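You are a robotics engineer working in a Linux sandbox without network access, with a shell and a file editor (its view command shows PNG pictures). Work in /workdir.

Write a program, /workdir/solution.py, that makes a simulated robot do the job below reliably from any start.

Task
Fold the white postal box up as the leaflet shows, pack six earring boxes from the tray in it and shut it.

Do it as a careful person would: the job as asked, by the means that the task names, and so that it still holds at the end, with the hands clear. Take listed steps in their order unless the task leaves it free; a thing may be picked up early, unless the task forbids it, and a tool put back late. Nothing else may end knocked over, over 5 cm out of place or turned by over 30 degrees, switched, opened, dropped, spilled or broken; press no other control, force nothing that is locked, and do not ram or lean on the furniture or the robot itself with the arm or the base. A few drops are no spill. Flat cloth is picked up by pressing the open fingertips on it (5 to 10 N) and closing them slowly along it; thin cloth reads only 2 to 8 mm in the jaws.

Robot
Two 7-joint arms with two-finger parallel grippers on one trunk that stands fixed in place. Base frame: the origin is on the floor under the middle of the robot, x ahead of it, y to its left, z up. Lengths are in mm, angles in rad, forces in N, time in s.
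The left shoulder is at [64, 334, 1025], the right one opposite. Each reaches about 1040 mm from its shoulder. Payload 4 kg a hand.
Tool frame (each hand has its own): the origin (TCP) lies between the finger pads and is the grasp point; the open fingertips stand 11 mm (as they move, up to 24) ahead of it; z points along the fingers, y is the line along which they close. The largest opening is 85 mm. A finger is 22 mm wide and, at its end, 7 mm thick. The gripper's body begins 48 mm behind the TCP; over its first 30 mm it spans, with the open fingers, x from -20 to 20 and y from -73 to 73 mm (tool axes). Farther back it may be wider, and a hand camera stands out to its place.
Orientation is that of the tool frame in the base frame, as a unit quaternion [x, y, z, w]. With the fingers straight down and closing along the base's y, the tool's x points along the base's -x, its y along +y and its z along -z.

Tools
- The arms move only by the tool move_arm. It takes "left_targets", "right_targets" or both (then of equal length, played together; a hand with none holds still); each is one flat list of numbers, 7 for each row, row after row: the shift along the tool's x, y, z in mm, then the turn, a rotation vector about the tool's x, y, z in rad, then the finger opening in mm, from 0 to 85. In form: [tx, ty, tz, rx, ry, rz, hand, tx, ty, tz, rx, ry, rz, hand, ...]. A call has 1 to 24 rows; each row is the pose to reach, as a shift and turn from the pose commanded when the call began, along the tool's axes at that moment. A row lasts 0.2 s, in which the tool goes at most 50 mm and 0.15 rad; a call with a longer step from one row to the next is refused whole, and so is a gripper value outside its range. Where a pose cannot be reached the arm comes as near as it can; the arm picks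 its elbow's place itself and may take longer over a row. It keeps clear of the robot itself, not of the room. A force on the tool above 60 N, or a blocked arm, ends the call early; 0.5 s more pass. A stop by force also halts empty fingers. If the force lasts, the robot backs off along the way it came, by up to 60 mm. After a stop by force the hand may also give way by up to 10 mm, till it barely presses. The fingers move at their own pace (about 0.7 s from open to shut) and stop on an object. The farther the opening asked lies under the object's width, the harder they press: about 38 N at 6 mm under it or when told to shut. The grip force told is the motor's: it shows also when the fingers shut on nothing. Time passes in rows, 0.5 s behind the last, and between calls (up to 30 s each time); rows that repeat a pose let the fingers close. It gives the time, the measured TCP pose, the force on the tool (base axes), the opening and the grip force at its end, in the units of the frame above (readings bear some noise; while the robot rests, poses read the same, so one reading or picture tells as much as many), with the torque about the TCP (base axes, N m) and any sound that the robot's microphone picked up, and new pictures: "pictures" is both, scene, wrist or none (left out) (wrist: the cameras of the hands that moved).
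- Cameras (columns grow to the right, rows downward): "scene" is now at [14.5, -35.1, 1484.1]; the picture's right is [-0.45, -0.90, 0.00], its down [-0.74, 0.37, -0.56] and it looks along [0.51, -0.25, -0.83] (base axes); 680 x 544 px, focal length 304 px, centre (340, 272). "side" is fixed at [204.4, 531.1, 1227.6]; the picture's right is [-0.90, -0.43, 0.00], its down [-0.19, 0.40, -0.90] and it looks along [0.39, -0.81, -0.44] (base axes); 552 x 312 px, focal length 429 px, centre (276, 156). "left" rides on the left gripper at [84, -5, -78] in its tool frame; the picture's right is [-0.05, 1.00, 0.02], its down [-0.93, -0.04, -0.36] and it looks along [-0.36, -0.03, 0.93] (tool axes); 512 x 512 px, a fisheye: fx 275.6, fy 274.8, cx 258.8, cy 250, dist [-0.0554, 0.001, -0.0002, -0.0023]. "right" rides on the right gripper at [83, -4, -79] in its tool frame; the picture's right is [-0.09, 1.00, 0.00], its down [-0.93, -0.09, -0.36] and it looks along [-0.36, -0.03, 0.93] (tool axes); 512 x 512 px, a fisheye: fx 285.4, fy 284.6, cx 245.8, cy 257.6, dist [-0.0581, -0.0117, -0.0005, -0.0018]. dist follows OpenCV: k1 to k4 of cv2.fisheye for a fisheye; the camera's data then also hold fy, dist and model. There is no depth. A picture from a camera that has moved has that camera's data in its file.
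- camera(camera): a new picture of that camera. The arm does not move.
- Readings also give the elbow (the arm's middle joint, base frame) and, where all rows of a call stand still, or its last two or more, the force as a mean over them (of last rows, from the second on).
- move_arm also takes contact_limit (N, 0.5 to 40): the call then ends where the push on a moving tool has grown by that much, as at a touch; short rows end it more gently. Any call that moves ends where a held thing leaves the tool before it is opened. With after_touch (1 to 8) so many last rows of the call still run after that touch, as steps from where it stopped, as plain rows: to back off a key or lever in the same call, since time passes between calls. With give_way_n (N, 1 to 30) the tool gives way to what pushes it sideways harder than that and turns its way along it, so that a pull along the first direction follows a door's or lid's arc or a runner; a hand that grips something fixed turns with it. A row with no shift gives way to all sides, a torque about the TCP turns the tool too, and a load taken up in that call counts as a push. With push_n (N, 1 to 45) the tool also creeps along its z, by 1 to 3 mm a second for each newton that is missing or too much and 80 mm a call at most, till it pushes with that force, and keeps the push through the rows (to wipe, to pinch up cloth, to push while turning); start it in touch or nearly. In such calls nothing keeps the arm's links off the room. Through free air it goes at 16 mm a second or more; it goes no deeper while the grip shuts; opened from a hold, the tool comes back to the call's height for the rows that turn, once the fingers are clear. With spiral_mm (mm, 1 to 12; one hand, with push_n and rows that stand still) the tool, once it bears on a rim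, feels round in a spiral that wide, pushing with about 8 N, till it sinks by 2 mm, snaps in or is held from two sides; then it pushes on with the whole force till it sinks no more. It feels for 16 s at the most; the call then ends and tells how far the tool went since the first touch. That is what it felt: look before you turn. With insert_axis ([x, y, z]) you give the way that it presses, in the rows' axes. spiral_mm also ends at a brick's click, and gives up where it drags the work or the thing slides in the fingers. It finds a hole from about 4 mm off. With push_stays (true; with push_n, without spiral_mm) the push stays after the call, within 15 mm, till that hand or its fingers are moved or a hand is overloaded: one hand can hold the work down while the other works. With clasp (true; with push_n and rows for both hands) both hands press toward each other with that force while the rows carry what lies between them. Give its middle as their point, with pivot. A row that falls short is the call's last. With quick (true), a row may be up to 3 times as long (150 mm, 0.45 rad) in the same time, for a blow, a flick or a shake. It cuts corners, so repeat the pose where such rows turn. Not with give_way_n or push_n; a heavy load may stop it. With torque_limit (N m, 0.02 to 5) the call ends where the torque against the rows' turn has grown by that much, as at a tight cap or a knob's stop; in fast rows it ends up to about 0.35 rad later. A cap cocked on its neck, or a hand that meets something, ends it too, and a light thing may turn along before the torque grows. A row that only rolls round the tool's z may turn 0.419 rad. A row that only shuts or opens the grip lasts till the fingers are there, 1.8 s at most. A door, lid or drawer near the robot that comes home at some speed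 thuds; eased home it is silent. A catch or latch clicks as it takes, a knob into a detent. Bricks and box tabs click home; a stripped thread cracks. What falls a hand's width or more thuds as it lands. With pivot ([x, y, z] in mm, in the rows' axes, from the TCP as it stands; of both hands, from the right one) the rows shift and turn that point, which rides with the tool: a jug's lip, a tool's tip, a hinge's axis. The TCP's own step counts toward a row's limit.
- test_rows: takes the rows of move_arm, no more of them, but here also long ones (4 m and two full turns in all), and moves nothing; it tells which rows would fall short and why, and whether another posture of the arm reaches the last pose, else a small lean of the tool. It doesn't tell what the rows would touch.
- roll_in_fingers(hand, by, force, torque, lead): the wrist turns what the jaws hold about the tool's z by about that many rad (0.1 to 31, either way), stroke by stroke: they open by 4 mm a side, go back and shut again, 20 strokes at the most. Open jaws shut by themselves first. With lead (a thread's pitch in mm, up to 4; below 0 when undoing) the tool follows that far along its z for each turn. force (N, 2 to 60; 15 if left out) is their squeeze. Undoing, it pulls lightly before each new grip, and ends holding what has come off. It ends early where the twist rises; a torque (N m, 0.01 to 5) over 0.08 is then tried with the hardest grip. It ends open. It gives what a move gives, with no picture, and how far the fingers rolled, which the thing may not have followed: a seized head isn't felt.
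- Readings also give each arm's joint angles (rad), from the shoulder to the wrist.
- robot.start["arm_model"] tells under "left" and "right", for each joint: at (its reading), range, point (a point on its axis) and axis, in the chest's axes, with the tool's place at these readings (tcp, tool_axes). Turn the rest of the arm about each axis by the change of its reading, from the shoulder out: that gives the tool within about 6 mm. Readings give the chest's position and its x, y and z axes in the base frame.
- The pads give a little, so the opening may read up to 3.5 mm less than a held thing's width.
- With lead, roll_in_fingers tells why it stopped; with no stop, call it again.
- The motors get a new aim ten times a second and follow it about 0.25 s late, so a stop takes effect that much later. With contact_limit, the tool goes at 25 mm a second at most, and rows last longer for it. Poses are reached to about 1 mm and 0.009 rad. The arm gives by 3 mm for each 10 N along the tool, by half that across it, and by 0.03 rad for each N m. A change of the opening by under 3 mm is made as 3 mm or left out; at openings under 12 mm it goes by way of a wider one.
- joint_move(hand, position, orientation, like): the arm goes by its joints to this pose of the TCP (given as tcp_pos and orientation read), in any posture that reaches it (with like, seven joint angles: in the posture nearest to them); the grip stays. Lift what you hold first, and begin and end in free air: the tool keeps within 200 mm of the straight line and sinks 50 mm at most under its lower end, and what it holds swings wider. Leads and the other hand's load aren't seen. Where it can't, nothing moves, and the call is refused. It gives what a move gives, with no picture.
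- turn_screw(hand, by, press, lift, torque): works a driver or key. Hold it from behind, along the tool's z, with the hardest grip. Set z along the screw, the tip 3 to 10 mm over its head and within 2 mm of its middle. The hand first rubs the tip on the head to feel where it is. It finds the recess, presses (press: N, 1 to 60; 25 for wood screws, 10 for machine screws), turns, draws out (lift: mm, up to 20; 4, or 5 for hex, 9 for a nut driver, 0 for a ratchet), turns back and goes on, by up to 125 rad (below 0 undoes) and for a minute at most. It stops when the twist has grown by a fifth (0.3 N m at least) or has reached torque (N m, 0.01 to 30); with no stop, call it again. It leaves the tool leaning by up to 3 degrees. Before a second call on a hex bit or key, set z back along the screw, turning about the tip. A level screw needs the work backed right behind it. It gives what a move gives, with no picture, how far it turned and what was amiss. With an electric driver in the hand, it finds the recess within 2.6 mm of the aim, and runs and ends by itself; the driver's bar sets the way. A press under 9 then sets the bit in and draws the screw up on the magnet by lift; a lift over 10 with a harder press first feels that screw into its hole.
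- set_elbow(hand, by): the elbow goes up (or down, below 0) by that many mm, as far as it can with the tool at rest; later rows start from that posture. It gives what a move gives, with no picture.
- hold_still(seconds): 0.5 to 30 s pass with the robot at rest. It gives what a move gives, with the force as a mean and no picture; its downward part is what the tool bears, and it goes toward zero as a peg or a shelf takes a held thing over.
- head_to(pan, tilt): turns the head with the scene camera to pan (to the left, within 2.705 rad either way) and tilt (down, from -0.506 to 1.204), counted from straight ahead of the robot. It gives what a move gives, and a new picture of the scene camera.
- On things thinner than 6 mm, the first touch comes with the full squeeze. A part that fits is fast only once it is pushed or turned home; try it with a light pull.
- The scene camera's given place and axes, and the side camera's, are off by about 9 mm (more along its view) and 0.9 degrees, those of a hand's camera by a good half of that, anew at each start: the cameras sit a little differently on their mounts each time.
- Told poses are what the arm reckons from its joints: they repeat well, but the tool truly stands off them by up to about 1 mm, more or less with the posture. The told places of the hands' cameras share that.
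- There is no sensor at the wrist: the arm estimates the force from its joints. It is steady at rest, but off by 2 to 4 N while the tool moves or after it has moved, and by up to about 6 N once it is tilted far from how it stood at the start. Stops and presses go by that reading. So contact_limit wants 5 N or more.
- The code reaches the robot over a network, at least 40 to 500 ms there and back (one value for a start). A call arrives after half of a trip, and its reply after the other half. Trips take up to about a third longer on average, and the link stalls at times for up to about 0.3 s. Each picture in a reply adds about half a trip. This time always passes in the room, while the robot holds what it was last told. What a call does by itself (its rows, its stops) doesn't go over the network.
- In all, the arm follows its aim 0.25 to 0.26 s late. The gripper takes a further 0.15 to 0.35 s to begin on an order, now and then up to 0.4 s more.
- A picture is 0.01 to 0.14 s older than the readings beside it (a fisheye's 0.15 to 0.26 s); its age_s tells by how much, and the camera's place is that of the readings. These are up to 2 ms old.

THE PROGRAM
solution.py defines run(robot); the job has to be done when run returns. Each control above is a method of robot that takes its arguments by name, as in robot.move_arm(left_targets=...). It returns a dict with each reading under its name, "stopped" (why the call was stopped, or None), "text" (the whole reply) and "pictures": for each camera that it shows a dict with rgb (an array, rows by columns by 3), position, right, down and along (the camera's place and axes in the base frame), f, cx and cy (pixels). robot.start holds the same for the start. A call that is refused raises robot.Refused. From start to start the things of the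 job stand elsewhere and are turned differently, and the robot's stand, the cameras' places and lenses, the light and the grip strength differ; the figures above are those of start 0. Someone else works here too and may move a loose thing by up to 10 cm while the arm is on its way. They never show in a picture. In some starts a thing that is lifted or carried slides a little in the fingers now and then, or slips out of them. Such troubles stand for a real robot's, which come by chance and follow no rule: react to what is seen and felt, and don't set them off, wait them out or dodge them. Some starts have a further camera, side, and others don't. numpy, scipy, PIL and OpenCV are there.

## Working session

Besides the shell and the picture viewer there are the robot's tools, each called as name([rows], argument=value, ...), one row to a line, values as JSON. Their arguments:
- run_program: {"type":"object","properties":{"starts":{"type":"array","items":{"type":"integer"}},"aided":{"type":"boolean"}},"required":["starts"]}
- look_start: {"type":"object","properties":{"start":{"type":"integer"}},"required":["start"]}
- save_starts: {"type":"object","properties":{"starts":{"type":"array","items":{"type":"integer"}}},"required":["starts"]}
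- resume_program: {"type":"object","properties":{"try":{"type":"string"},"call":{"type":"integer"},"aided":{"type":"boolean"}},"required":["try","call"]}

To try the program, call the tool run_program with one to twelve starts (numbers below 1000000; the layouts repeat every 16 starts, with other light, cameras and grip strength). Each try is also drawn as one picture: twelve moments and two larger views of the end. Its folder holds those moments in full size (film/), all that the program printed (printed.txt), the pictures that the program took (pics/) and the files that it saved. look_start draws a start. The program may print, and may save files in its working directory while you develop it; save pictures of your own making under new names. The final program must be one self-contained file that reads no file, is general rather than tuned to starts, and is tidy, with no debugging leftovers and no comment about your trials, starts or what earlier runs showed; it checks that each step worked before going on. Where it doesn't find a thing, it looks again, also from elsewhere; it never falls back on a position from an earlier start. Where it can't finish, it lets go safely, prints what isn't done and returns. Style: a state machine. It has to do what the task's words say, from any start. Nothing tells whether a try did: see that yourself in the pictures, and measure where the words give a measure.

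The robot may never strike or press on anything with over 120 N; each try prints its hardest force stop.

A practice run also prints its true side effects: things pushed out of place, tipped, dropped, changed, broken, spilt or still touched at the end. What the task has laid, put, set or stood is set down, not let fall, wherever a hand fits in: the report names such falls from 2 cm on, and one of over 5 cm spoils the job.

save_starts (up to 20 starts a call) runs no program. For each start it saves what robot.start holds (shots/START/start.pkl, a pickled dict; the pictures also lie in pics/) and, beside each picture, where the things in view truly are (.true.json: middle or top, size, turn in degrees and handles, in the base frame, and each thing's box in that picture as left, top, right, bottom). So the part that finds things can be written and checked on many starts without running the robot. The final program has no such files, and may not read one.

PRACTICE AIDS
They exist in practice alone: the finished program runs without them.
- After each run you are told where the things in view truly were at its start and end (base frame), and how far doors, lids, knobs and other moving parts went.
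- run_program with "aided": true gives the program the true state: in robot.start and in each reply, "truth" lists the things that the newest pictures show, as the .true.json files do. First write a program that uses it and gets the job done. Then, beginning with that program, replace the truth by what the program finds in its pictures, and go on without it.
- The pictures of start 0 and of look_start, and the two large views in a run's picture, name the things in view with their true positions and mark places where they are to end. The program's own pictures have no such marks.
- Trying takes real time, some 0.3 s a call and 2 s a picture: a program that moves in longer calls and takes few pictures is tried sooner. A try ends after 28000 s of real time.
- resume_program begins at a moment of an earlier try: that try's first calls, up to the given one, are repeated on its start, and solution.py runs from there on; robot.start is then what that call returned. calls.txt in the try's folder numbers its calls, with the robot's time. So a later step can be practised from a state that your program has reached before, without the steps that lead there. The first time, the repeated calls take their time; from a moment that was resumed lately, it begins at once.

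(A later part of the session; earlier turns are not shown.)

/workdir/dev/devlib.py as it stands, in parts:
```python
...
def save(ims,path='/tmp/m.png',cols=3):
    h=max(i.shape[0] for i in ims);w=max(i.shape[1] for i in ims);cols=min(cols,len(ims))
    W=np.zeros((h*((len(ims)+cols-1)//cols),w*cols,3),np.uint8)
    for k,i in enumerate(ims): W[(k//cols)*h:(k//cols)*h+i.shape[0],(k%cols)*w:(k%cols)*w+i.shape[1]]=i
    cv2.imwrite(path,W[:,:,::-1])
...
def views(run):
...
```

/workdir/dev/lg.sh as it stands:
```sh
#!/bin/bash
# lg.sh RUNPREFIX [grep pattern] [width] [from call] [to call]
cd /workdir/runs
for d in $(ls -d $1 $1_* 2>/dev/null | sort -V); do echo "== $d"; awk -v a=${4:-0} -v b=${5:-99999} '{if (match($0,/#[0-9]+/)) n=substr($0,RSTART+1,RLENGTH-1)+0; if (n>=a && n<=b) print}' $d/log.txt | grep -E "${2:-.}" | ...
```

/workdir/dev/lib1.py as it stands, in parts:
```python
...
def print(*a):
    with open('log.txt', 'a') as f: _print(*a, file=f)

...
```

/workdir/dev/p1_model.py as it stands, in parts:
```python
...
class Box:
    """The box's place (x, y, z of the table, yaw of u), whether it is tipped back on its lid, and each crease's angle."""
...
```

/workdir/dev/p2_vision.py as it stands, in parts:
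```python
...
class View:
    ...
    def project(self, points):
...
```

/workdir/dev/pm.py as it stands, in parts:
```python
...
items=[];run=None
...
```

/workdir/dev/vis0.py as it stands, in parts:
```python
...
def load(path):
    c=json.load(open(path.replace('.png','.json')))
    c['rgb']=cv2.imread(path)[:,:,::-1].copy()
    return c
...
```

```bash
cd /workdir/dev; cat p5_job.py | sed -n 470,900p
```

```text
        if not self.holds_case():
            raise Trouble('the fallen earring box has slipped out again')
        self.set_down(self.taken[0])
        self.source, self.fallen = spot, [spot]

    # ---- the states; each gives the name of the next

    def find_blank(self):
        self.let_go()
        guesses = [Box(x=500, z=self.arms.shoulder['left'][2] - drop) for drop in (240, 280, 320)]
        self.find_box(guesses, range(0, 360, 4), {**PLACE, 'z': 30}, 0.5)
        return 'calibrate'

    def calibrate(self):
        arms, views = self.arms, []
        middle = self.box.at(MIDDLE, 0)
        for hand in HANDS:
            for azimuth, height in ((-150, 150), (-40, 210), (70, 150)):
                azimuth = arms.azimuth(hand, middle, SIGN[hand] * azimuth)
                arms.glide({hand: [np.r_[middle[:2] - 40 * toward(azimuth), middle[2] + height, azimuth, 0, 0, 85]] * 2})
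                views.append(self.view(hand))
            arms.glide({hand: np.r_[middle + 50 * Z, azimuth, 0, 0, 0]})
            z = arms.touch_down(hand, middle[2] - 50) - CARD
            self.aside(hand)
        yaws = self.box['yaw'] + np.arange(-4, 5, 2)
        box, _ = max((search_box(self.box.changed({'z': z}), view, yaws) for view in views[1::3]), key=lambda found: found[1])
        self.box, share = fit_box(box, views, PLACE, spans=(24, 12, 6, 3, 2.5), remount=True)
        if share < 0.55:
            raise Trouble('the cameras do not agree on where the blank lies')
        scene = self.view('scene')
        fit_box(self.box, [scene], {}, spans=(10, 5, 2.5), remount=True)
        self.mounts = {view.name: view.mount for view in views + [scene]}
        for view in views + [scene]:
            rgb, seen = view.from_above(z, square(self.box.at(MIDDLE, 0), 60, 2))
            self.whites[view.name] = np.median(tint(rgb)[seen], 0)
        self.note('calibrated', share=share)
        return 'fold_first_side'

    def fold_first_side(self):
        self.map_table()
        place = [self.box[name] for name in PLACE]
        self.first = min(HANDS, key=lambda side: self.table.crowding(place, SIDES[side].spots()).max()
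                         + min(self.side_strain(side, hand) for hand in HANDS) - self.box[side + ' side'])
        self.fold_side(self.first)
        return 'fold_second_side'

    def fold_second_side(self):
        self.make_room(FRONT.spots()[:6] + SIDES[OTHER[self.first]].spots())
        self.fold_side(OTHER[self.first])
        return 'fold_front_ears'

    def fold_front_ears(self):
        self.make_room(FRONT.spots()[:6])
        self.aside('right')
        self.hold('left', (50, 0), 0)
        for side in HANDS:
            self.fold_ear('right', side, 'front')
            self.right_side('right', side)
        self.check_ears('right', 'front')
        return 'raise_front'

    def raise_front(self):
        self.make_room(FRONT.spots()[:6])
        self.aside('right')
        self.hold('left', (50, 0), 0)
        self.lift('right', FRONT)
        way = [(75, 78.5, 2, -10), (88, 62, 2), (88, 62, 2), (70, 78.5, 0, -20), (45, 78.5, -15, -10)]
        self.arms.move('right', self.against('right', FRONT, [FRONT.behind(*point) for point in way]), step=7)
        self.note('front', 'right')
        self.expect({'front': 42})
        self.inspect('right', {'front': (0, 70), 'inner': (0, 60), **both('side', (70, 105))}, (-70, 0))
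        self.require('front', 28, 100)
        return 'roll_front'

    def roll_front(self):
        """One finger backs the front wall while the other draws the inner wall over the ears and down."""
        arms, hand = self.arms, 'right'

        def between(outer, inner):
            (d, w), span = np.mean([outer, inner], 0), np.subtract(outer, inner)
            return self.pose(hand, (-69 - d, 0, w), -90, (bearing(span), 0), np.linalg.norm(span))

        def rolled(front, top, inner, tilt, r, press, gap=None):
            if self.box['top'] > top:  # already creased
                top, tilt, r = self.box['top'], 30, 26
            inner = max(inner, self.box['inner'])
            point = front_chain(front, top, inner, r, CARD / 2 - press)
            if 180 - front - top - inner > tilt:
                point = point + 7 * toward(-tilt)
            return between(point + (gap or (2.5 - point[0]) / cos(tilt)) * toward(-tilt), point)

        def follow(*way):
            for pose in way:
                arms.move(hand, [pose] * 4, step=5)
                self.note('rolling', hand, gap=pose[6])

        self.aside(hand)
        self.hold('left', (50, 0), 0)
        if self.failures[self.state]:
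            for side in HANDS:
                self.right_side(hand, side)
        self.reach(hand, rolled(self.box['front'], 0, 0, 30, 36, -14, 38))
        follow(rolled(60, 6, 4, 36, 31, 0, 38), rolled(78, 10, 6, 44, 30, 0, 38), rolled(91, 14, 8, 50, 30, 0, 38),
               rolled(90, 40, 10, 38, 30, 2, 38), rolled(83, 72, 10, 28, 23, 2, 38), rolled(85, 95, 12, 20, 23, 2))
        self.note('half rolled', hand)
        if arms.gap(hand) > 40:
            raise Trouble('the finger has slid off the inner wall')
        self.expect({'top': 50})
        if arms.give(hand)[2] > 9:
            raise Trouble('the inner wall is caught')
        follow(rolled(88, 94, 35, 15, 24, 2), between((2.5, 11), (-23, 14.5)), between((2.5, -2), (-23, -2)))
        self.expect({'inner': 35})
        for pull in (0, 2, 4):
            follow(between((2, 2), (-17, 2)), between((3 + pull, 5), (pull - 11, 5)), between((4 + pull, 5), (pull - 5, 5)))
            arms.grip(hand, 0)
            self.note('rolled', hand, force=arms.reply['right_grip_force'])
            if arms.gap(hand) < 11.5:
                break
        if not 7 < arms.gap(hand) < 14:
            raise Trouble('the inner wall has not come over')
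        arms.grip(hand, 30)
        self.expect({'front': 90, 'top': 90, 'inner': 90, 'left front ear': 90, 'right front ear': 90})
        return 'lock_front'

    def lock_front(self):
        """Press the rolled wall down till both its tabs have clicked into the floor."""
        arms, hand = self.arms, 'right'
        self.rise('left')
        for v in (0, 50, -50):
            self.reach(hand, self.pose(hand, (-64, v, 50), -90), height=70)
            arms.move(hand, self.pose(hand, (-64, v, 29), -90), step=2)
            self.note('locked', hand, clicks=arms.clicks)
            if arms.clicks >= 2:
                break
        self.inspect(hand, {'front': (40, 100)}, (-30, 0))
        self.require('front', 78, 100)
        if arms.clicks < 2:
            raise Trouble('the tabs have not clicked home')
        self.expect({'front': 90})
        return 'fold_back_ears'

    def fold_back_ears(self):
        self.make_room(LID_SPOTS)
        self.aside('left')
        self.hold('right', (-25, 0), 180)
        for side in HANDS:
            self.fold_ear('left', side, 'back')
        self.check_ears('left', 'back')
        return 'raise_back'

    def raise_back(self):
        """The right hand tilts the box, so that the left gets under the lid's end and folds the back wall up by it."""
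        arms, most = self.arms, 30

        def tilted(point, tilt):
            return turn(Z, tilt)[:2, :2] @ np.add(point, (70.5, 0)) + (-70.5, tilt / 8)

        def holding(tilt):
            u, w = tilted((-66, 12), tilt)
            return self.pose('right', (u, 0, w), -90, (-tilt, 0))

        def under(tilt, back, lean, off=0):
            end = tilted(np.add((69, CARD / 2), 195 * toward(back) + CARD / 2 * toward(back - 90)), tilt)
            return self.corner('left', end - 16 * toward(90 - lean) + off * toward(-lean), lean, 40)

        self.make_room(LID_SPOTS)
        self.pinch('right', (-66, 0, 12), -90, 3 * CARD)
        back = max(0, self.box['back'])
        most = max(0, most - back)
        self.reach('left', under(most, back, 30, 30))
        arms.move('right', [holding(tilt) for tilt in np.linspace(0, most, 6)], swing=3)
        arms.move('left', under(most, back, 30, 4), step=10)
        self.note('tilted', 'right', 'left')
        shares = np.linspace(0.125, 1, 8)
        arms.together({'right': [holding(most * (1 - k)) for k in shares],
                       'left': [under(most * (1 - k), back + (46 - back) * k, 30 - 8 * k) for k in shares]}, swing=2.3)
        self.note('level', 'right', 'left')
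        arms.move('left', [under(0, angle, 20) for angle in (55, 65, 75, 85, 95, 103)], step=12)
        self.note('back top', 'right', 'left')
        arms.wait(2)
        arms.move('left', [under(0, angle, 20) for angle in (90, 75, 60, 45, 38)] + [under(0, 38, 20, 20)], step=20)
        arms.grip('right', 34)
        self.expect({'back': 42})
        self.inspect_lid('left', {'lid': (-5, 30)})
        self.require('back', 30, 70)
        return 'fold_far_wing'

    def fold_far_wing(self):
        self.fold_wing('right')
        return 'fold_near_wing'

    def fold_near_wing(self):
        self.fold_wing('left')
        return 'fold_tuck'

    def fold_tuck(self):
        """Bend the lid's flap square only, so that it keeps the spring that holds the lid shut."""
        def holding(lowered, tuck, gap=0, off=0):
            box = self.box.changed({'back': self.box['back'] - lowered, 'tuck': tuck})
            angle = box['back'] + box['lid'] + max(tuck, 15)
            return self.pose('left', box.local(box.point('tuck', 241 + off, 0)), -90, (90 - angle, 0), gap)

        self.set_upright()
        self.make_room(LID_SPOTS)
        self.aside('right')
        arms, tuck = self.arms, self.box['tuck']
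        self.reach('left', holding(0, tuck, 40, 45), look=True)
        arms.move('left', holding(0, tuck, 40), step=15)
        arms.grip('left', 0)
        self.note('tuck held', 'left')
        if arms.gap('left') < CARD / 3:
            raise Trouble('the flap is not between the fingers')
        arms.move('left', [holding(18 * k, tuck + (92 - tuck) * k) for k in np.linspace(0.1, 1, 10)], swing=4)
        self.note('tuck top', 'left')
        arms.wait(10)
        arms.move('left', [holding(18 * k, 55 + 37 * k) for k in (0.75, 0.5, 0.25, 0)], swing=4)
        arms.grip('left', 30)
        self.expect({'tuck': 55})
        self.inspect_lid('left', {'tuck': (0, 100)})
        self.require('tuck', 42, 90)
        return 'pick_case'

    def pick_case(self):
        """Count the packed cases; while some are missing, take up one that lies astray or one from the tray."""
        arms, hand = self.arms, 'right'
        self.set_upright()
        view = self.inspect(hand, {})
        cases = self.cases_in(view, self.box.at(0, 0), 130)
        inside = [case for case in cases if self.box.holds(case)]
        berths = np.array([self.box.at(*berth[:2])[:2] for berth in BERTHS])
        wanted = [case for case in inside if np.linalg.norm(berths - case[:2], axis=1).min() > 8]
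        free = [berth for berth, at in zip(BERTHS, berths) if clearance(at[None], inside) > -10]
        self.note('count', inside=[np.r_[self.box.local([*c[:2], 0])[:2], wrap(c[2] - self.box['yaw'], 45)].round().tolist() for c in inside])
        if len(inside) > self.packed:
            self.packed = len(inside)
            self.failures.clear()
        if not free:
            return 'shut_lid'
        if not wanted:
            view, cases = self.find_source()
            wanted = cases
        grip = self.easiest(view, wanted, cases)
        others = [case for case in cases + inside if np.linalg.norm(case[:2] - grip[:2]) > 1]
        self.others = others, self.box
        self.fallen = [grip[:2]] if self.failures[self.state] else None  # what resists twice may lie askew
        self.berth = max(free, key=lambda berth: min(21, clearance(self.box.at(*berth[:2])[None, :2], others)))
        top = self.box['z'] + TRAY_FLOOR + CASE_HEIGHT
        self.reach(hand, np.r_[grip[:2], top + 45, grip[2], 0, 0, CASE_SIDE + 11])
        case, misfit = fit_case(self.view(hand), self.whites[hand], top, grip, others)
        self.note('case', grip=grip, case=case, misfit=misfit)
        if misfit > 0.3 or np.linalg.norm(case[:2] - grip[:2]) > 8:
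            raise Trouble('the earring box has moved')
        grip += np.r_[case[:2] - grip[:2], wrap(case[2] - grip[2], 45)] / 2
        arms.settle(hand, np.r_[grip[:2], top + 6, grip[2], 0, 0, CASE_SIDE + 11])
        ground = arms.touch_down(hand, self.box['z'] - 5)
        self.note('ground', hand)
        if ground > top - 5:
            raise Trouble('the fingers do not get beside the earring box')
        for z in (ground + 1.5, self.box['z'] + TRAY_RIM + 1.5):  # the lower grip may take in the tray's rim
            arms.move(hand, changed(arms.aim[hand], z=z))
            arms.grip(hand, CASE_SIDE - 3.5)
            self.note('gripped', hand, force=arms.reply['right_grip_force'])
            if self.holds_case(1.3):
                self.taken, self.fallen = (arms.aim[hand], max(1.5, z - self.box['z'] - TRAY_FLOOR)), None
                return 'place_case'
            arms.grip(hand, CASE_SIDE + 11)
        raise Trouble('the earring box is not between the fingers')

    def find_source(self):
        """A view of the cases that are still to be packed, and their places."""
        for pan, tilt in ((None, None), *HEAD_VIEWS):
            if pan is not None:
                self.aside(*HANDS)
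                self.robot.head_to(pan=pan, tilt=tilt)
                cases = self.unpacked(self.view('scene'), self.box.at(-150, 0), 400)
                self.source = min(cases, key=lambda case: np.abs(cases - case)[:, :2].sum(), default=None)
            if self.source is not None:
                view = self.look_down('right', np.r_[self.source[:2], self.box['z']], 290)
                cases = self.unpacked(view, self.source, 170)
                if cases:
                    self.source = np.mean(cases, 0)
                    return view, cases
        raise Trouble('no earring box is in sight')

    def place_case(self):
        arms, hand = self.arms, 'right'

        def above():
            return self.pose(hand, (*self.berth[:2], CARRY + self.taken[1]), self.berth[2], gap=arms.aim[hand][6])

        arms.move(hand, changed(arms.aim[hand], z=above()[2]), step=15)
        arms.move(hand, above(), step=30)
        self.note('carried', hand, force=arms.reply['right_grip_force'])
        if not self.holds_case(1.3):
            self.fallen = np.linspace(self.taken[0][:2], above()[:2], 10)
            raise Trouble('the earring box has slipped out')
        self.confirm(hand)
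        arms.settle(hand, above())
        self.set_down(above())
        return 'pick_case'

    def fetch_fallen(self):
        """Unless the case that has slipped out lies flat and free, take it up and lay it on the table."""
        self.map_table()
        self.inspect('right', {})
        askew = self.find_askew()
        if askew:
            self.lay_flat(*askew)
            if self.find_askew():
                raise Trouble('the fallen earring box does not lie flat')
        self.fallen = None
        return 'pick_case'

    def shut_lid(self):
        """The left hand swings the lid over while the right holds the box, then guides the flap in behind the front wall."""
        arms, on_lid = self.arms, self.on_lid

        def holding(v, gap, off=0):
            return self.pose('right', (-22 - off * sin(45), v, 29 + off * cos(45)), 0, (-45, 0), gap)

        self.make_room(LID_SPOTS)
        self.inspect_lid('right', {'lid': (-5, 80)})
        v = min((91.5, -91.5), key=lambda v: arms.strain('right', holding(v, 0)))
        self.reach('right', holding(v, 25, 60), look=True)
        arms.move('right', holding(v, 25), step=15)
        arms.grip('right', 0)
        self.note('side held', 'right')
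        if not 0.3 * CARD < arms.gap('right') < 2 * CARD:
            raise Trouble('the wall is not between the fingers')
        arms.shift('right', -3 * Z)
        back, rise = self.box['back'], self.box.lid_rise()
        behind = on_lid(back, rise, 122, 20, 20)
        self.reach('left', behind + np.r_[20 * toward(self.box['yaw']), np.zeros(5)])
        way = [(65, 110, 112, 25), (90, 80, 110), (90, 60, 100), (90, 42, 98)]
        arms.move('left', [behind] + [on_lid(*point) for point in way if point[1] < rise], step=8)
        self.note('half', 'left', 'right')
        arms.grip('right', 20)
        arms.glide({'right': holding(v, 20, 70)})
        self.tuck_in(19)
        self.expect(SHUT)
        return 'check_lid'

    def check_lid(self):
        """See that the lid stays down with the hands clear; press it home once more if it is just ajar."""
        self.aside(*HANDS)
        self.arms.wait(10)
        if self.cases_show():
            raise Trouble('the lid has sprung open')
        self.inspect('right', {'lid': (30, 100)}, (0, -60))
        rise = self.box.lid_rise()
        if rise < 5:
            return 'done'
        if rise < 20:
            self.aside('right')
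            self.reach('left', self.on_lid(90, 30), look=True)
            self.tuck_in(9)
        raise Trouble(f'the lid stands open by {rise:.0f} degrees')

    def let_go(self):
        """Put down what is held, and draw both hands back."""
        arms = self.arms
        if self.taken and self.holds_case():
            self.set_down(self.taken[0])
        self.taken = None
        for hand in sorted(HANDS, key=arms.gap, reverse=True):
            arms.aim[hand] = arms.measured(hand)
            if self.box and arms.aim[hand][2] < self.clear() - 5:
                if arms.reply[hand + '_grip_force'] > 5 and arms.gap(hand) > 1:
                    arms.grip(hand, min(85, arms.gap(hand) + 15))
                arms.shift(hand, -50 * arms.tool(hand)[1][:, 2], step=10)
        arms.aside(*HANDS, z=self.clear() if self.box else 0)

    def recover(self):
        """Find the box anew, and go back to the step that failed."""
        self.let_go()
        shutting = self.failed in ('shut_lid', 'check_lid')
        shapes = self.box.stances()
        if shutting:
            shapes = [self.box.changed(shape) for shape in (SPRUNG if self.cases_show() else [SHUT])]
        free = {**PLACE, **{name: 4 for name in ('front', 'back', 'lid') if 0 < shapes[0][name] < 80}}
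        self.find_box(shapes, self.box['yaw'] + np.arange(-48, 49, 4), free, 0.35)
        if shutting:
            return 'check_lid' if self.box.lid_rise() < 20 else 'shut_lid'
        if self.failed == 'lock_front' and self.box['front'] < 78:
            self.expect({'top': 50, 'inner': 45})
            return 'roll_front'
        if self.failed in ('pick_case', 'place_case'):
            if np.linalg.norm(self.box.at(0, 0) - shapes[0].at(0, 0)) > 15:
                self.make_room(LID_SPOTS)
            return 'fetch_fallen' if self.fallen is not None and self.failures[self.failed] < TRIES - 1 else 'pick_case'
        return self.failed

    def note(self, *a, **k):
        pass

    def run(self):
        while self.state != 'done':
            self.note('STATE', name=self.state)
            try:
                self.state = getattr(self, self.state)()
            except (Trouble, self.robot.Refused) as trouble:
                print(f'{self.state}: {trouble}')
                self.note('TROUBLE', text=str(trouble))
                if self.state in STEPS:
                    self.failed = self.state
                self.failures[self.failed] += 1
                if self.failures[self.failed] == TRIES:
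                    return self.give_up()
                self.state = 'recover' if self.table else 'find_blank'
        self.note('STATE', name=self.state)
        print('The box is folded, packed with six earring boxes and shut.')

    def give_up(self):
        try:
            self.let_go()
        except (Trouble, self.robot.Refused) as trouble:
            print(f'The hands may not be clear: {trouble}')
        left = STEPS[STEPS.index(self.failed):]
        print(f'Not done: {", ".join(left).replace("_", " ")}. {self.packed} of six earring boxes are packed.')


def run(robot):
    Job(robot).run()
```

```bash
cd /workdir/dev; cat d_wrap.py; ./lg.sh 092_start511 '.' 200 100 260 | head -80; ls ../runs/092_start511 ../runs/092_start511/pics | head -80
```

```text
# ================= development wrapper
import zlib, pickle, time as _time, traceback
np.set_printoptions(suppress=True, precision=1, linewidth=250)
SHORT = {'front wall': 'front', 'wall top': 'top', 'inner wall': 'inner', 'back wall': 'back', 'lid flap': 'tuck', 'left lid wing': 'left wing', 'right lid wing': 'right wing'}
ABBR = lambda k: k if ' ' not in k else ''.join(w[0] for w in k.split())
def log(*a):
    with open('log.txt', 'a') as f: print(*a, file=f)
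def fmt(v):
    if isinstance(v, (float, np.floating)): return f'{v:.2f}' if abs(v) < 2 else f'{v:.1f}'
    if isinstance(v, dict): return '{' + ' '.join(f'{ABBR(k)}={fmt(x)}' for k, x in v.items()) + '}'
    return str(v)
class Counting:
    def __init__(s, robot): s.r, s.n, s.q = robot, 0, {}
    def __getattr__(s, name):
        f = getattr(s.r, name)
        if name in ('start', 'Refused'): return f
        def call(**k):
            s.n += 1
            r = f(**k)
            extra = [l[:170] for l in r['text'].split('\n') if not l.startswith(('time', 'left_', 'right_', 'chest', 'head', 'left joints', 'right joints', 'picture', 'Picture')) and 'changed by as much' not in l and 'stops so far' not in l and name != 'camera']
            if name == 'joint_move': log(f'  #{s.n} unwind', k['hand'], s.q.get(k['hand']), np.array(r[k['hand'] + '_joint angles']), np.array(r[k['hand'] + '_tcp_pos']) - k['position'])
            for h in HANDS:
                if h + '_joint angles' in r:
                    s.q[h] = q = np.array(r[h + '_joint angles'])
                    m = np.minimum([3.05, 2.2, 3.05, 2.53, 3.05, 2.04, 3.05] - np.abs(q), [9, 9, 9, q[3], 9, 9, 9])
                    if m.min() < 0.15 and name == 'move_arm': log(f'  #{s.n} limit', h, q)
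            if extra: log(f'  #{s.n} note:', extra)
            return r
        return call
def true_box(reply):
    T = {}
    for t in reply.get('truth', []):
        if t['name'] == 'white postal box': T.update(x=t['centre'][0], y=t['centre'][1], z=t['foot_top_z'][0], yaw=t['yaw'] + 90, tip=t['tilt'])
        elif 'now' in t and t['name'].startswith('white'): T[SHORT.get(t['name'][17:], t['name'][17:])] = t['now']
    return T
class DevJob(Job):
    def __init__(s, robot):
        super().__init__(Counting(robot))
        s.seen = {}
    def view(s, camera):
        v = super().view(camera)
        for t in s.arms.reply.get('truth', []):
            if t['name'] == 'tray': s.tray = t
        cs = [t for t in s.arms.reply.get('truth', []) if t['name'] == 'earring box']
        s.loose = [np.array(t['centre'][:2]) for t in cs]
        odd = s.box and [(s.box.local(t['centre']).round().tolist(), t['tilt']) for t in cs if t['tilt'] > 3 or t['centre'][2] > s.box['z'] + 20]
        if odd and camera == 'right' and s.table: log(f'  #{s.robot.n} odd', odd)
        if KEEP:
            pic = dict(v.data); pic['rgb'] = cv2.imencode('.png', np.asarray(pic['rgb']))[1]
            with open('views.pkl', 'ab') as f:
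                pickle.dump(dict(n=s.robot.n, name=camera, pic=pic, hands=v.hands, mount=v.mount, box=s.box and s.box.values, truth=s.arms.reply.get('truth'), state=getattr(s, 'state', '')), f)
        return v
    def place_case(s):
        if not DROPS or DROPS[0][0] > s.packed: return super().place_case()
        _, kind, a, b, az = DROPS.pop(0); A = s.arms
        pose = s.pose('right', (a, b, CARRY + s.taken[1]), az, gap=A.aim['right'][6])
        if kind == 'tray':
            t = s.tray; pose[:2] = t['centre'][:2] + turn(Z, t['yaw'] % 180)[:2, :2] @ (a, b)
        if kind == 'case':
            pose[:2] = np.add(max((c for c in s.loose if np.linalg.norm(c - A.aim['right'][:2]) > 20 and c[1] < s.tray['centre'][1] + 80), key=lambda c: c[1]), (a, b))
        A.move('right', changed(A.aim['right'], z=pose[2]), step=15); A.move('right', pose, step=30); A.grip('right', 50)
        s.note('dropped', kind=kind, a=a); s.fallen = np.linspace(s.taken[0][:2], pose[:2], 10); s.failures.clear()
        raise Trouble('forced drop')
    def note(s, tag, *hands, **k):
        A = s.arms
        t = f'#{s.robot.n} t={A.reply["time"]:.0f} {tag} ' + ' '.join(f'{a}={fmt(b)}' for a, b in k.items())
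        for h in hands:
            t += f' | {h[0]} {s.box.local(A.measured(h)[:3])} e={A.give(h)} f={A.force(h)} g={A.gap(h)}'
        if tag == 'STATE': t += ' Q ' + ' '.join(str(np.array(A.reply[h + '_joint angles'])) for h in HANDS)
        T = true_box(A.reply)
        if 'x' in T and s.box and not hands:
            c = s.box.point('floor', 0, 0)
            t += f' ERR {c[0] - T["x"]:.1f},{c[1] - T["y"]:.1f},{wrap(s.box["yaw"] - T["yaw"]):.1f}'
        new = {a: b for a, b in T.items() if abs(b - s.seen.get(a, 0)) > 0.9}
        s.seen.update(new)
        log(t + (' || ' + fmt(new) if new else ''))
        if tag == 'TROUBLE':
            log('   at', [(f.name, f.lineno) for f in traceback.extract_tb(__import__('sys').exc_info()[2])][1:])
            s.nt = getattr(s, 'nt', 0) + 1
            if s.nt > MAXT: raise SystemExit
        if tag in PEEK: s.view(PEEK[tag]); s.note('peek')
        if tag == 'STATE':
            with open('states.txt', 'a') as f:
                print(s.robot.n, k['name'], pickle.dumps({a: (b.values if isinstance(b, Box) else b) for a, b in vars(s).items() if a not in ('robot', 'arms', 'seen', 'table', 'others')} | {'edge': s.table and s.table.edge, 'space': s.table and zlib.compress(pickle.dumps(s.table.space.astype(np.int16)))} | {'aim': A.aim, 'clicks': A.clicks}).hex(), file=f)
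            if k['name'] == STOP: raise SystemExit
def run(robot):
    job = DevJob(robot)
    try:
        if RESUME:
            rec = RESUME[min(RESUME, key=lambda t: abs(t - robot.start['time']))]; job.robot.n = rec[2]
            d = pickle.loads(bytes.fromhex(rec[1]))
            job.arms.aim = d.pop('aim'); job.box = Box(**d.pop('box'))
            job.table = Table.__new__(Table); job.table.edge = d.pop('edge'); sp = d.pop('space'); job.table.space = sp and pickle.loads(zlib.decompress(sp)).astype(float)
            d.pop('table', None); job.arms.clicks = d.pop('clicks', 0)
            vars(job).update(d)
            job.state = rec[0]; job.run()
        else:
            job.run()
    except SystemExit:
        pass
    except Exception:
        log('FAIL', traceback.format_exc().strip().split('\n')[-1], [(f.name, f.lineno) for f in traceback.extract_tb(__import__('sys').exc_info()[2])][2:])
== 092_start511
#101 elbow at=[315 141.1 1302 ] | l [40.2 -40.5 13.6] e=[0.5 0.2 0.6] f=[-0.2 -0.1 -1.6] g=0
 #102 note: ['left hand out of reach, approached as far as the arm can: row 1']
#102 elbow at=[322 160.8 1307 ] q=[0.6 0.8 0.4 1.6 -0.8 0.9 -1.3] | l [40.2 -41.1 13.3] e=[1.1 0.2 0.3] f=[0.7 -0.6 -1.9] g=0
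#105 hold | l [39.3 -40.9 6 ] e=[0 0 0] f=[-0.7 4.5 41.4] g=0 || {x=452}
#109 edge off=-2 | r [-19.3 137.5 0.1] e=[-3 0.7 2.1] f=[-3.3 1.6 7.6] g=50.8 || {y=2}
#110 first | r [-19.6 143.4 4.7] e=[0.1 0.4 -0.3] f=[3.7 2.6 -0.4] g=50.4 || {ls=1.20}
#111 lift | r [-20.1 124.6 29.4] e=[-5.8 -0.1 0.1] f=[-7.5 3.2 4.6] g=50.8 || {x=453 yaw=91 ls=52.3}
#112 top | r [-18.6 78.2 18.1] e=[-7.3 1.4 7 ] f=[-10.6 -0.3 17.5] g=51.6 || {ls=145.6 lfe=-23.1 lbe=-23.1}
#114 rest | r [-19.8 125.7 29.4] e=[0.3 0.2 -0.2] f=[1.3 1.7 1.3] g=50.4 || {y=1.00 ls=93.6 lfe=-39.6 lbe=-39.6}
#120 inspect shares=[0.8] angles={ls=94.4 lfe=-39 lbe=-42} ERR -1.6,1.7,-1.2
#120 STATE name=fold_front_ears Q [0.4 0.1 0.6 1.8 -0.1 1.3 -0.8] [1.3 0.3 0.5 1.8 -0.2 1 -0.8] ERR -0.6,0.4,-0.6
#124 room now=2011.6 best=17.9 goal=[450 30 90] ERR -0.6,0.4,-0.6
#128 confirm share=0.83 moved=1.58 ERR -0.6,0.4,-0.6
#131 pinch | l [0.3 -91.7 12.2] e=[0.2 0.3 0.2] f=[0 -0.9 -0.3] g=2.9 || {y=2 yaw=90}
#132 slid | l [-17.2 -90.4 15.7] e=[0 0 0] f=[1.2 -19.7 -1.9] g=3.2 || {x=450 y=12 z=749 tip=2 back=1.00}
#137 inspect shares=[0.85] angles={} ERR 1,18,0 || {x=449 z=748 tip=0 back=-0.00}
#137 TROUBLE text=the box has not come along ERR -1.3,0.6,-0.7
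 at [('fold_front_ears', 1388), ('make_room', 1088)]
#137 STATE name=recover Q [0.9 0.3 0.3 1.8 -0.1 1 -0.6] [0.7 0.2 1 1.8 -0.2 1.3 -0.7] ERR -1.3,0.6,-0.7
#141 found share=0.86 ERR -1.3,0.6,-0.7
#141 STATE name=fold_front_ears Q [0.4 0.1 0.7 1.8 -0.1 1.3 -0.8] [0.7 0.2 1 1.8 -0.2 1.3 -0.7] ERR -0.4,0.8,-0.8
#144 room now=498.3 best=17.9 goal=[450 30 90] ERR -0.4,0.8,-0.8
#148 confirm share=0.80 moved=1.71 ERR -0.4,0.8,-0.8
#150 pinch | l [0.1 -91.5 11.9] e=[0 0.1 -0.1] f=[-1.9 0.6 -1.9] g=2.9 || {x=448 yaw=89}
#151 slid | l [-18.8 -90.5 16.7] e=[0 0 0] f=[-0.2 -21 -2.2] g=3.2 || {x=450 z=750 yaw=90 tip=2}
#156 inspect shares=[0.88] angles={} ERR 1,18,0 || {x=449 z=748 tip=0}
#156 TROUBLE text=the box has not come along ERR -1.1,0.5,-0.7
 at [('fold_front_ears', 1388), ('make_room', 1088)]
#156 STATE name=recover Q [0.9 0.3 0.2 1.8 -0.1 1 -0.7] [0.7 0.2 1 1.8 -0.2 1.3 -0.7] ERR -1.1,0.5,-0.7
#160 found share=0.85 ERR -1.1,0.5,-0.7
#160 STATE name=fold_front_ears Q [0.4 0.2 0.7 1.8 -0.1 1.3 -0.8] [0.7 0.2 1 1.8 -0.2 1.3 -0.7] ERR -0.6,0.6,-0.7
#163 room now=507.3 best=27.1 goal=[450 30 95] ERR -0.6,0.6,-0.7
#167 confirm share=0.80 moved=0.71 ERR -0.6,0.6,-0.7
#170 pinch | l [-0.7 -91.4 12.1] e=[-0.1 -0.7 0.1] f=[-0.3 -0.5 -1.3] g=2.9 || {x=448}
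#171 slid | l [-25.7 -90.1 18.6] e=[0 0 0] f=[3.4 -26 -2.9] g=4 || {x=452 z=750 tip=4 rs=91.4}
#176 inspect shares=[0.83] angles={} ERR -1,19,5 || {x=451 y=11 z=748 tip=0}
#176 TROUBLE text=the box has not come along ERR -1.4,1.3,-0.4
 at [('fold_front_ears', 1388), ('make_room', 1088)]
#176 STATE name=recover Q [1 0.4 0.4 1.7 -0.2 1.1 -0.5] [0.7 0.2 1 1.8 -0.2 1.3 -0.7] ERR -1.4,1.3,-0.4
#180 found share=0.89 ERR -1.4,1.3,-0.4
#180 STATE name=fold_front_ears Q [0.5 0.2 0.8 1.8 -0.1 1.3 -0.7] [0.7 0.2 1 1.8 -0.2 1.3 -0.7] ERR -0.8,1.1,-0.5
#183 room now=553.9 best=17.9 goal=[450 30 90] ERR -0.8,1.1,-0.5
#187 confirm share=0.77 moved=0.40 ERR -0.8,1.1,-0.5
#190 pinch | r [0.7 -91.9 12.2] e=[0.4 0.7 0.2] f=[2.1 2.2 -0.8] g=2.9 || {rs=90.2}
#191 slid | r [-17.5 -94.3 13.8] e=[0 0 0] f=[-1.7 -20.2 7.3] g=3.2 || {x=453 tip=1 back=1.30}
#196 inspect shares=[0.88] angles={} ERR -3,19,0 || {tip=0 back=-0.10}
#196 TROUBLE text=the box has not come along ERR -0.3,-0.1,0.3
 at [('fold_front_ears', 1388), ('make_room', 1088)]
#196 STATE name=recover Q [0.5 0.2 0.8 1.8 -0.1 1.3 -0.7] [1.3 0.6 0.6 1.3 -0.4 1.3 -0.7] ERR -0.3,-0.1,0.3
#200 found share=0.85 ERR -0.3,-0.1,0.3
#200 STATE name=fold_front_ears Q [0.5 0.2 0.8 1.8 -0.1 1.3 -0.7] [0.8 0.2 1.1 1.8 -0.2 1.3 -0.6] ERR -0,0.6,0.2
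#203 room now=618.1 best=27.1 goal=[450 30 95] ERR -0,0.6,0.2
#207 confirm share=0.69 moved=0.87 ERR -0,0.6,0.2 || {front=0.00}
#209 pinch | l [0.2 -91 12 ] e=[-0.5 0.2 -0 ] f=[-1.4 -0.7 -0.8] g=2.9 || {x=452}
#210 slid | l [-24.7 -90.1 18.2] e=[0 0 0] f=[6 -29.2 -2.5] g=4 || {x=451 y=12 z=750 tip=3 rs=91.3}
#215 inspect shares=[0.91] angles={} ERR -1,18,6 || {z=748 yaw=89 tip=0}
#215 TROUBLE text=the box has not come along ERR -1.8,0.4,0
 at [('fold_front_ears', 1388), ('make_room', 1088)]
../runs/092_start511:
calls.txt
film
film.png
log.txt
pics
printed.txt
solution.py
states.txt
views.pkl

../runs/092_start511/pics:
000_left.json
000_left.png
000_right.json
000_right.png
000_scene.json
000_scene.png
000_side.json
000_side.png
004_scene.json
004_scene.png
006_scene.json
006_scene.png
011_left.json
011_left.png
015_left.json
015_left.png
019_left.json
019_left.png
030_right.json
030_right.png
034_right.json
034_right.png
038_right.json
038_right.png
046_scene.json
046_scene.png
047_scene.json
047_scene.png
049_scene.json
049_scene.png
054_left.json
054_left.png
080_right.json
080_right.png
083_scene.json
083_scene.png
085_scene.json
085_scene.png
090_left.json
090_left.png
099_scene.json
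099_scene.png
101_scene.json
101_scene.png
102_scene.json
102_scene.png
104_scene.json
104_scene.png
108_left.json
108_left.png
118_left.json
118_left.png
122_left.json
122_left.png
147_right.json
147_right.png
150_scene.json
150_scene.png
152_scene.json
152_scene.png
156_left.json
156_left.png
166_left.json
166_left.png
168_scene.json
168_scene.png
170_scene.json
170_scene.png
```

```bash
cd /workdir/dev; ./lg.sh 092_start511 '.' 200 40 101 | head -50; cat pm.py sv.py; python3 - <<'E'
import pickle
f=open('/workdir/runs/092_start511/views.pkl','rb')
V=[]
while 1:
    try: V.append(pickle.load(f))
    except EOFError: break
print([(v['n'],v['name']) for v in V])
for t in V[0]['truth']: print({k:v for k,v in t.items() if k in('name','centre','size','yaw','top')})
E
```

```text
== 092_start511
#42 confirm share=0.84 moved=0.55 ERR -0.7,0.6,0.2
#44 elbow at=[249 138.9 1349 ] | l [30.4 39.1 13.5] e=[0.5 -0.9 0.5] f=[-0.2 2.1 -0.3] g=0
 #45 note: ['left hand out of reach, approached as far as the arm can: row 1']
#45 elbow at=[278 210 1364.1] q=[0.5 0.6 0.2 2.1 -1.2 0.4 -0.9] | l [30.6 39 13.5] e=[0.7 -0.7 0.5] f=[-1.4 2.4 -0.7] g=0
#48 hold | l [29.3 38.7 6 ] e=[0 0 0] f=[-4 7.4 40.7] g=0
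#52 edge off=1.00 | r [-15.7 -140.5 0.3] e=[4.4 -4.1 2.3] f=[8.7 -1.6 4.2] g=50.1
#53 first | r [-15.3 -143.3 4.8] e=[-0.1 0.2 -0.2] f=[2.9 1.4 0.9] g=50.1 || {rs=1.10}
#54 lift | r [-16 -124.5 30.6] e=[4 -4.2 1.3] f=[5.9 -3.5 0.6] g=50.1 || {rs=55.5}
#55 top | r [-15 -79.2 20.8] e=[6.3 -4.7 8.6] f=[5.9 -5.8 13.3] g=51.2 || {rs=142.8 rfe=-16.6 rbe=-16.5}
#57 rest | r [-15.4 -125.8 30 ] e=[-0.2 0.1 0.4] f=[1.3 1.9 -1.2] g=50.1 || {rs=91.3 rfe=-30.1 rbe=-30.1}
#62 inspect shares=[0.84] angles={rs=90.8 rfe=-29 rbe=-31} ERR -0.3,-0.5,0.2
#62 STATE name=fold_second_side Q [0.4 0.2 0.6 1.8 -0.1 1.2 -0.8] [1 0.4 0.3 1.6 -0.2 1.1 -0.6] ERR 0.2,-0.1,-0
#66 room now=728.4 best=27.1 goal=[450 30 95] ERR 0.2,-0.1,-0
#70 confirm share=0.88 moved=1.61 ERR 0.2,-0.1,-0
#73 pinch | l [-0.8 -91 12 ] e=[-0.9 -0.3 0 ] f=[0.4 1.3 -0.4] g=2.9 || {x=434 y=23}
 #74 note: ['stopped in row 17 (left hand): the arm was blocked; the commanded pose is now the measured one']
#74 TROUBLE text=stopped in row 17 (left hand): the arm was blocked; the commanded pose is now the measured one ERR -12.2,55.7,-43.5 || {x=446 y=-33 z=752 yaw=93 tip=10 back=6.3 rw=1.30}
 at [('fold_second_side', 1383), ('make_room', 1082), ('move', 778), ('together', 774)]
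#74 STATE name=recover Q [0.8 0.9 0.5 1.4 -0.7 0.9 -1.7] [0.5 0.2 0.8 1.8 -0.1 1.3 -0.8] ERR -12.2,55.7,-43.5
#80 found share=0.85 ERR -12.2,57.7,-43.5 || {y=-35 z=749 tip=2}
#80 STATE name=fold_second_side Q [0.5 0.1 0.7 1.8 -0.1 1.3 -0.8] [0.5 0.2 0.8 1.8 -0.1 1.3 -0.8] ERR 1.5,-0.5,0.9
#83 room now=4428 best=7.6 goal=[450 5 90] ERR 1.5,-0.5,0.9
#87 confirm share=0.43 moved=4.3 ERR 1.5,-0.5,0.9 || {front=1.00 back=1.20}
#89 pinch | l [0.2 -92.1 11.8] e=[0.6 0.3 -0.2] f=[0.4 0.1 0.1] g=2.9 || {x=445 y=-36 yaw=94}
#90 slid | l [0.3 -92 12.7] e=[0.5 0.3 0.2] f=[-0.7 0.4 -2.2] g=2.9 || {x=451 y=3 yaw=90 tip=3 rs=90}
#95 inspect shares=[0.71] angles={} ERR -1,2,0 || {z=748 tip=0 lbe=1.40 back=0.00}
#95 side side=left hand=right ERR -0.8,0.8,0.1
#99 confirm share=0.92 moved=1.35 ERR -0.8,0.8,0.1
#101 elbow at=[315 141.1 1302 ] | l [40.2 -40.5 13.6] e=[0.5 0.2 0.6] f=[-0.2 -0.1 -1.6] g=0
#!/usr/bin/env python3
"""pm.py RUN n... [RUN n...] -> /tmp/m.png (pictures of pics/)"""
import sys, glob
sys.path=[p for p in sys.path if not p.endswith('/dev')]
from PIL import Image, ImageDraw
items=[];run=None
for a in sys.argv[1:]:
    if '_' in a: run=a
    else: items.append((run,int(a)))
C=min(4,len(items))
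W=Image.new('RGB',(C*380,((len(items)+C-1)//C)*320))
for i,(run,n) in enumerate(items):
    f=glob.glob(f'/workdir/runs/{run}/pics/{n:03d}_*.png')[0]
    im=Image.open(f).convert('RGB')
    im=(im.crop((20,40,492,438)) if 'scene' not in f else im.crop((180,80,560,400))).resize((380,320))
    ImageDraw.Draw(im).text((4,4),f'{run} {n}',fill='yellow')
    W.paste(im,(380*(i%C),320*(i//C)))
W.save('/tmp/m.png')
"""sv.py RUN n n n ... [RUN n ...] : draw the views at these call numbers (believed angles, pose fitted); -r raw; -s small"""
import sys
exec(open('/workdir/dev/devlib.py').read())
a=[x for x in sys.argv[1:] if not x.startswith('-')]
ims=[]; count=sum(x.isdigit() for x in a)
for x in a:
    if not x.isdigit():
        V=views(x)
        if not count: print(' '.join(f"{d['n']}{d['name'][0]}" for d in V))
        continue
    d=min(V,key=lambda d:abs(d['n']-int(x)))
    s=1.5 if count<3 and '-s' not in sys.argv else 1
    if '-r' in sys.argv:
        im=cv2.resize(d['view'].rgb.astype(np.uint8),None,fx=s,fy=s); im=im[::-1,::-1] if 'dist' in d['pic'] else im
    else:
        box=Box(**d['box'])
        b,sh=fit_box(box,[d['view']],dict(x=20,y=20,yaw=5))
        print(d['n'],round(sh,2),[float(round(b[k]-box[k],1)) for k in('x','y','yaw')])
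        im=draw(b,d['view'],s)
    if d['name']=='scene' and '-f' not in sys.argv:
        c=(d['view'].project(Box(**d['box']).at(70,0,60))*s).astype(int); r=int(110*s)
        im=cv2.resize(im[max(0,c[1]-r):c[1]+r,max(0,c[0]-r):c[0]+r],(int(512*s),)*2,interpolation=cv2.INTER_CUBIC)
    ims.append(im)
if ims: save(ims)
[(5, 'scene'), (9, 'left'), (12, 'left'), (15, 'left'), (23, 'right'), (26, 'right'), (29, 'right'), (35, 'scene'), (38, 'scene'), (42, 'left'), (62, 'right'), (66, 'scene'), (70, 'left'), (80, 'scene'), (83, 'scene'), (87, 'left'), (95, 'left'), (99, 'left'), (120, 'right'), (124, 'scene'), (128, 'left'), (137, 'left'), (141, 'scene'), (144, 'scene'), (148, 'left'), (156, 'left'), (160, 'scene'), (163, 'scene'), (167, 'left'), (176, 'left'), (180, 'scene'), (183, 'scene'), (187, 'right'), (196, 'right'), (200, 'scene'), (203, 'scene'), (207, 'left'), (215, 'left')]
{'name': 'white postal box', 'centre': [435.0, 22.0, 749.0], 'size': [183.0, 138.0, 3.0], 'yaw': -40.0}
{'name': 'earring box', 'centre': [477.0, -218.0, 760.0], 'size': [39.0, 39.0, 16.0], 'yaw': 115.0}
{'name': 'white postal box inside', 'top': [436.0, 23.0, 751.0], 'size': [156.0, 101.0], 'yaw': -40.0}
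{'name': 'earring box', 'centre': [611.0, -289.0, 760.0], 'size': [39.0, 39.0, 16.0], 'yaw': 38.0}
{'name': 'earring box', 'centre': [532.0, -298.0, 760.0], 'size': [39.0, 39.0, 16.0], 'yaw': 164.0}
{'name': 'earring box', 'centre': [467.0, -283.0, 760.0], 'size': [39.0, 39.0, 16.0], 'yaw': -119.0}
{'name': 'earring box', 'centre': [546.0, -224.0, 760.0], 'size': [39.0, 39.0, 16.0], 'yaw': -74.0}
{'name': 'earring box', 'centre': [608.0, -222.0, 760.0], 'size': [39.0, 39.0, 16.0], 'yaw': -31.0}
{'name': 'plain roller', 'centre': [428.0, 380.0, 776.0], 'size': [34.0, 34.0, 130.0], 'yaw': -91.0}
{'name': 'pressure screw', 'centre': [507.0, 373.0, 777.0], 'size': [29.0, 29.0, 50.0], 'yaw': -91.0}
{'name': 'grooved roller', 'centre': [358.0, 372.0, 776.0], 'size': [34.0, 34.0, 148.0], 'yaw': -91.0}
{'name': 'hand wheel', 'centre': [544.0, 284.0, 805.0], 'size': [103.0, 103.0, 48.0], 'yaw': 89.0}
{'name': 'pressure screw', 'centre': [569.0, 372.0, 777.0], 'size': [29.0, 29.0, 50.0], 'yaw': -91.0}
{'name': 'white postal box left lid wing', 'centre': [468.0, 219.0, 749.0]}
{'name': 'bridge nut', 'centre': [328.0, 554.0, 755.0], 'size': [24.0, 24.0, 14.0], 'yaw': -91.0}
{'name': 'tray', 'centre': [541.0, -250.0, 753.0], 'size': [150.0, 222.0, 11.0], 'yaw': -93.0}
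```

```bash
cd /tmp; cat /workdir/dev/devlib.py | head -60; python3 - <<'E'
import sys
exec(open('/workdir/dev/devlib.py').read())
V=views('092_start511')
ims=[]
for n in (66,124,144):
    d=[d for d in V if d['n']==n][0]
    v=d['view']; box=Box(**d['box'])
    c=v.project(np.array([470,200,748.])).astype(int); r=110
    im=cv2.resize(v.rgb.astype(np.uint8)[max(0,c[1]-r):c[1]+r,max(0,c[0]-r):c[0]+r],(600,600),interpolation=cv2.INTER_CUBIC)
    ims.append(im)
from PIL import Image
Image.fromarray(np.hstack(ims[::2])).save('/tmp/m.png')
E
```

```text
import pickle, json, time
for f in ('p0_head','p1_model','p2_vision','p3_search','p3_t_cases'): exec(open(f'/workdir/dev/{f}.py').read())
np.set_printoptions(suppress=True, precision=2, linewidth=200)
def view_of(reply, name, mount=None):
    solids=[]
    for h in HANDS:
        solids+=hand_solids(np.array(reply[h+'_tcp_pos']),Rotation.from_quat(reply[h+'_orientation']).as_matrix(),reply[h+'_finger_gap'],None if h==name else reply[h+'_elbow'])
    return View(reply['pictures'][name],name,mount,solids)
def draw(box, view, s=2, panels=None):
    im=cv2.resize(view.rgb.astype(np.uint8),None,fx=s,fy=s,interpolation=cv2.INTER_CUBIC)
    for name,flat,px,ac in visible_edges(box,view):
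        seen,real=find_edges(view,px,ac,2.5)
        ok=real&(np.linalg.norm(seen-px,axis=1)<1.5)
        for p,r in zip(px,ok): cv2.circle(im,tuple(int(round((v+0.5)*s-0.5)) for v in p),1,(0,255,0) if r else (255,0,0),-1)
    return im[::-1,::-1] if 'dist' in view.data else im
def save(ims,path='/tmp/m.png',cols=3):
    h=max(i.shape[0] for i in ims);w=max(i.shape[1] for i in ims);cols=min(cols,len(ims))
    W=np.zeros((h*((len(ims)+cols-1)//cols),w*cols,3),np.uint8)
    for k,i in enumerate(ims): W[(k//cols)*h:(k//cols)*h+i.shape[0],(k%cols)*w:(k%cols)*w+i.shape[1]]=i
    cv2.imwrite(path,W[:,:,::-1])
import glob
def views(run):
    out=[]
    with open(f'/workdir/runs/{run}/views.pkl','rb') as f:
        while True:
            try: d=pickle.load(f)
            except EOFError: break
            d['pic']['rgb']=cv2.imdecode(d['pic']['rgb'],1)
            d['view']=View(d['pic'],d['name'],d['mount'],d['hands'])
            out.append(d)
    return out
def states(run):
    return [(int(l.split()[0]),l.split()[1],pickle.loads(bytes.fromhex(l.split()[2]))) for l in open(f'/workdir/runs/{run}/states.txt')]
def survey(i):
    run=('041' if i<8 else '042')+f'_start{i}'
    V=views(run); S=states(run)[-1][2]
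    for d in V: d['view'].remount(S['mounts'][d['name']])
    return V,Box(**S['box'])
SHORT = {'front wall': 'front', 'wall top': 'top', 'inner wall': 'inner', 'back wall': 'back', 'lid flap': 'tuck', 'left lid wing': 'left wing', 'right lid wing': 'right wing'}
def true_values(truth):
    T = {}
    for t in truth or []:
        if t['name'] == 'white postal box': T.update(x=t['centre'][0], y=t['centre'][1], yaw=t['yaw'] + 90)
        elif 'now' in t and t['name'].startswith('white'): T[SHORT.get(t['name'][17:], t['name'][17:])] = t['now']
    return T
```

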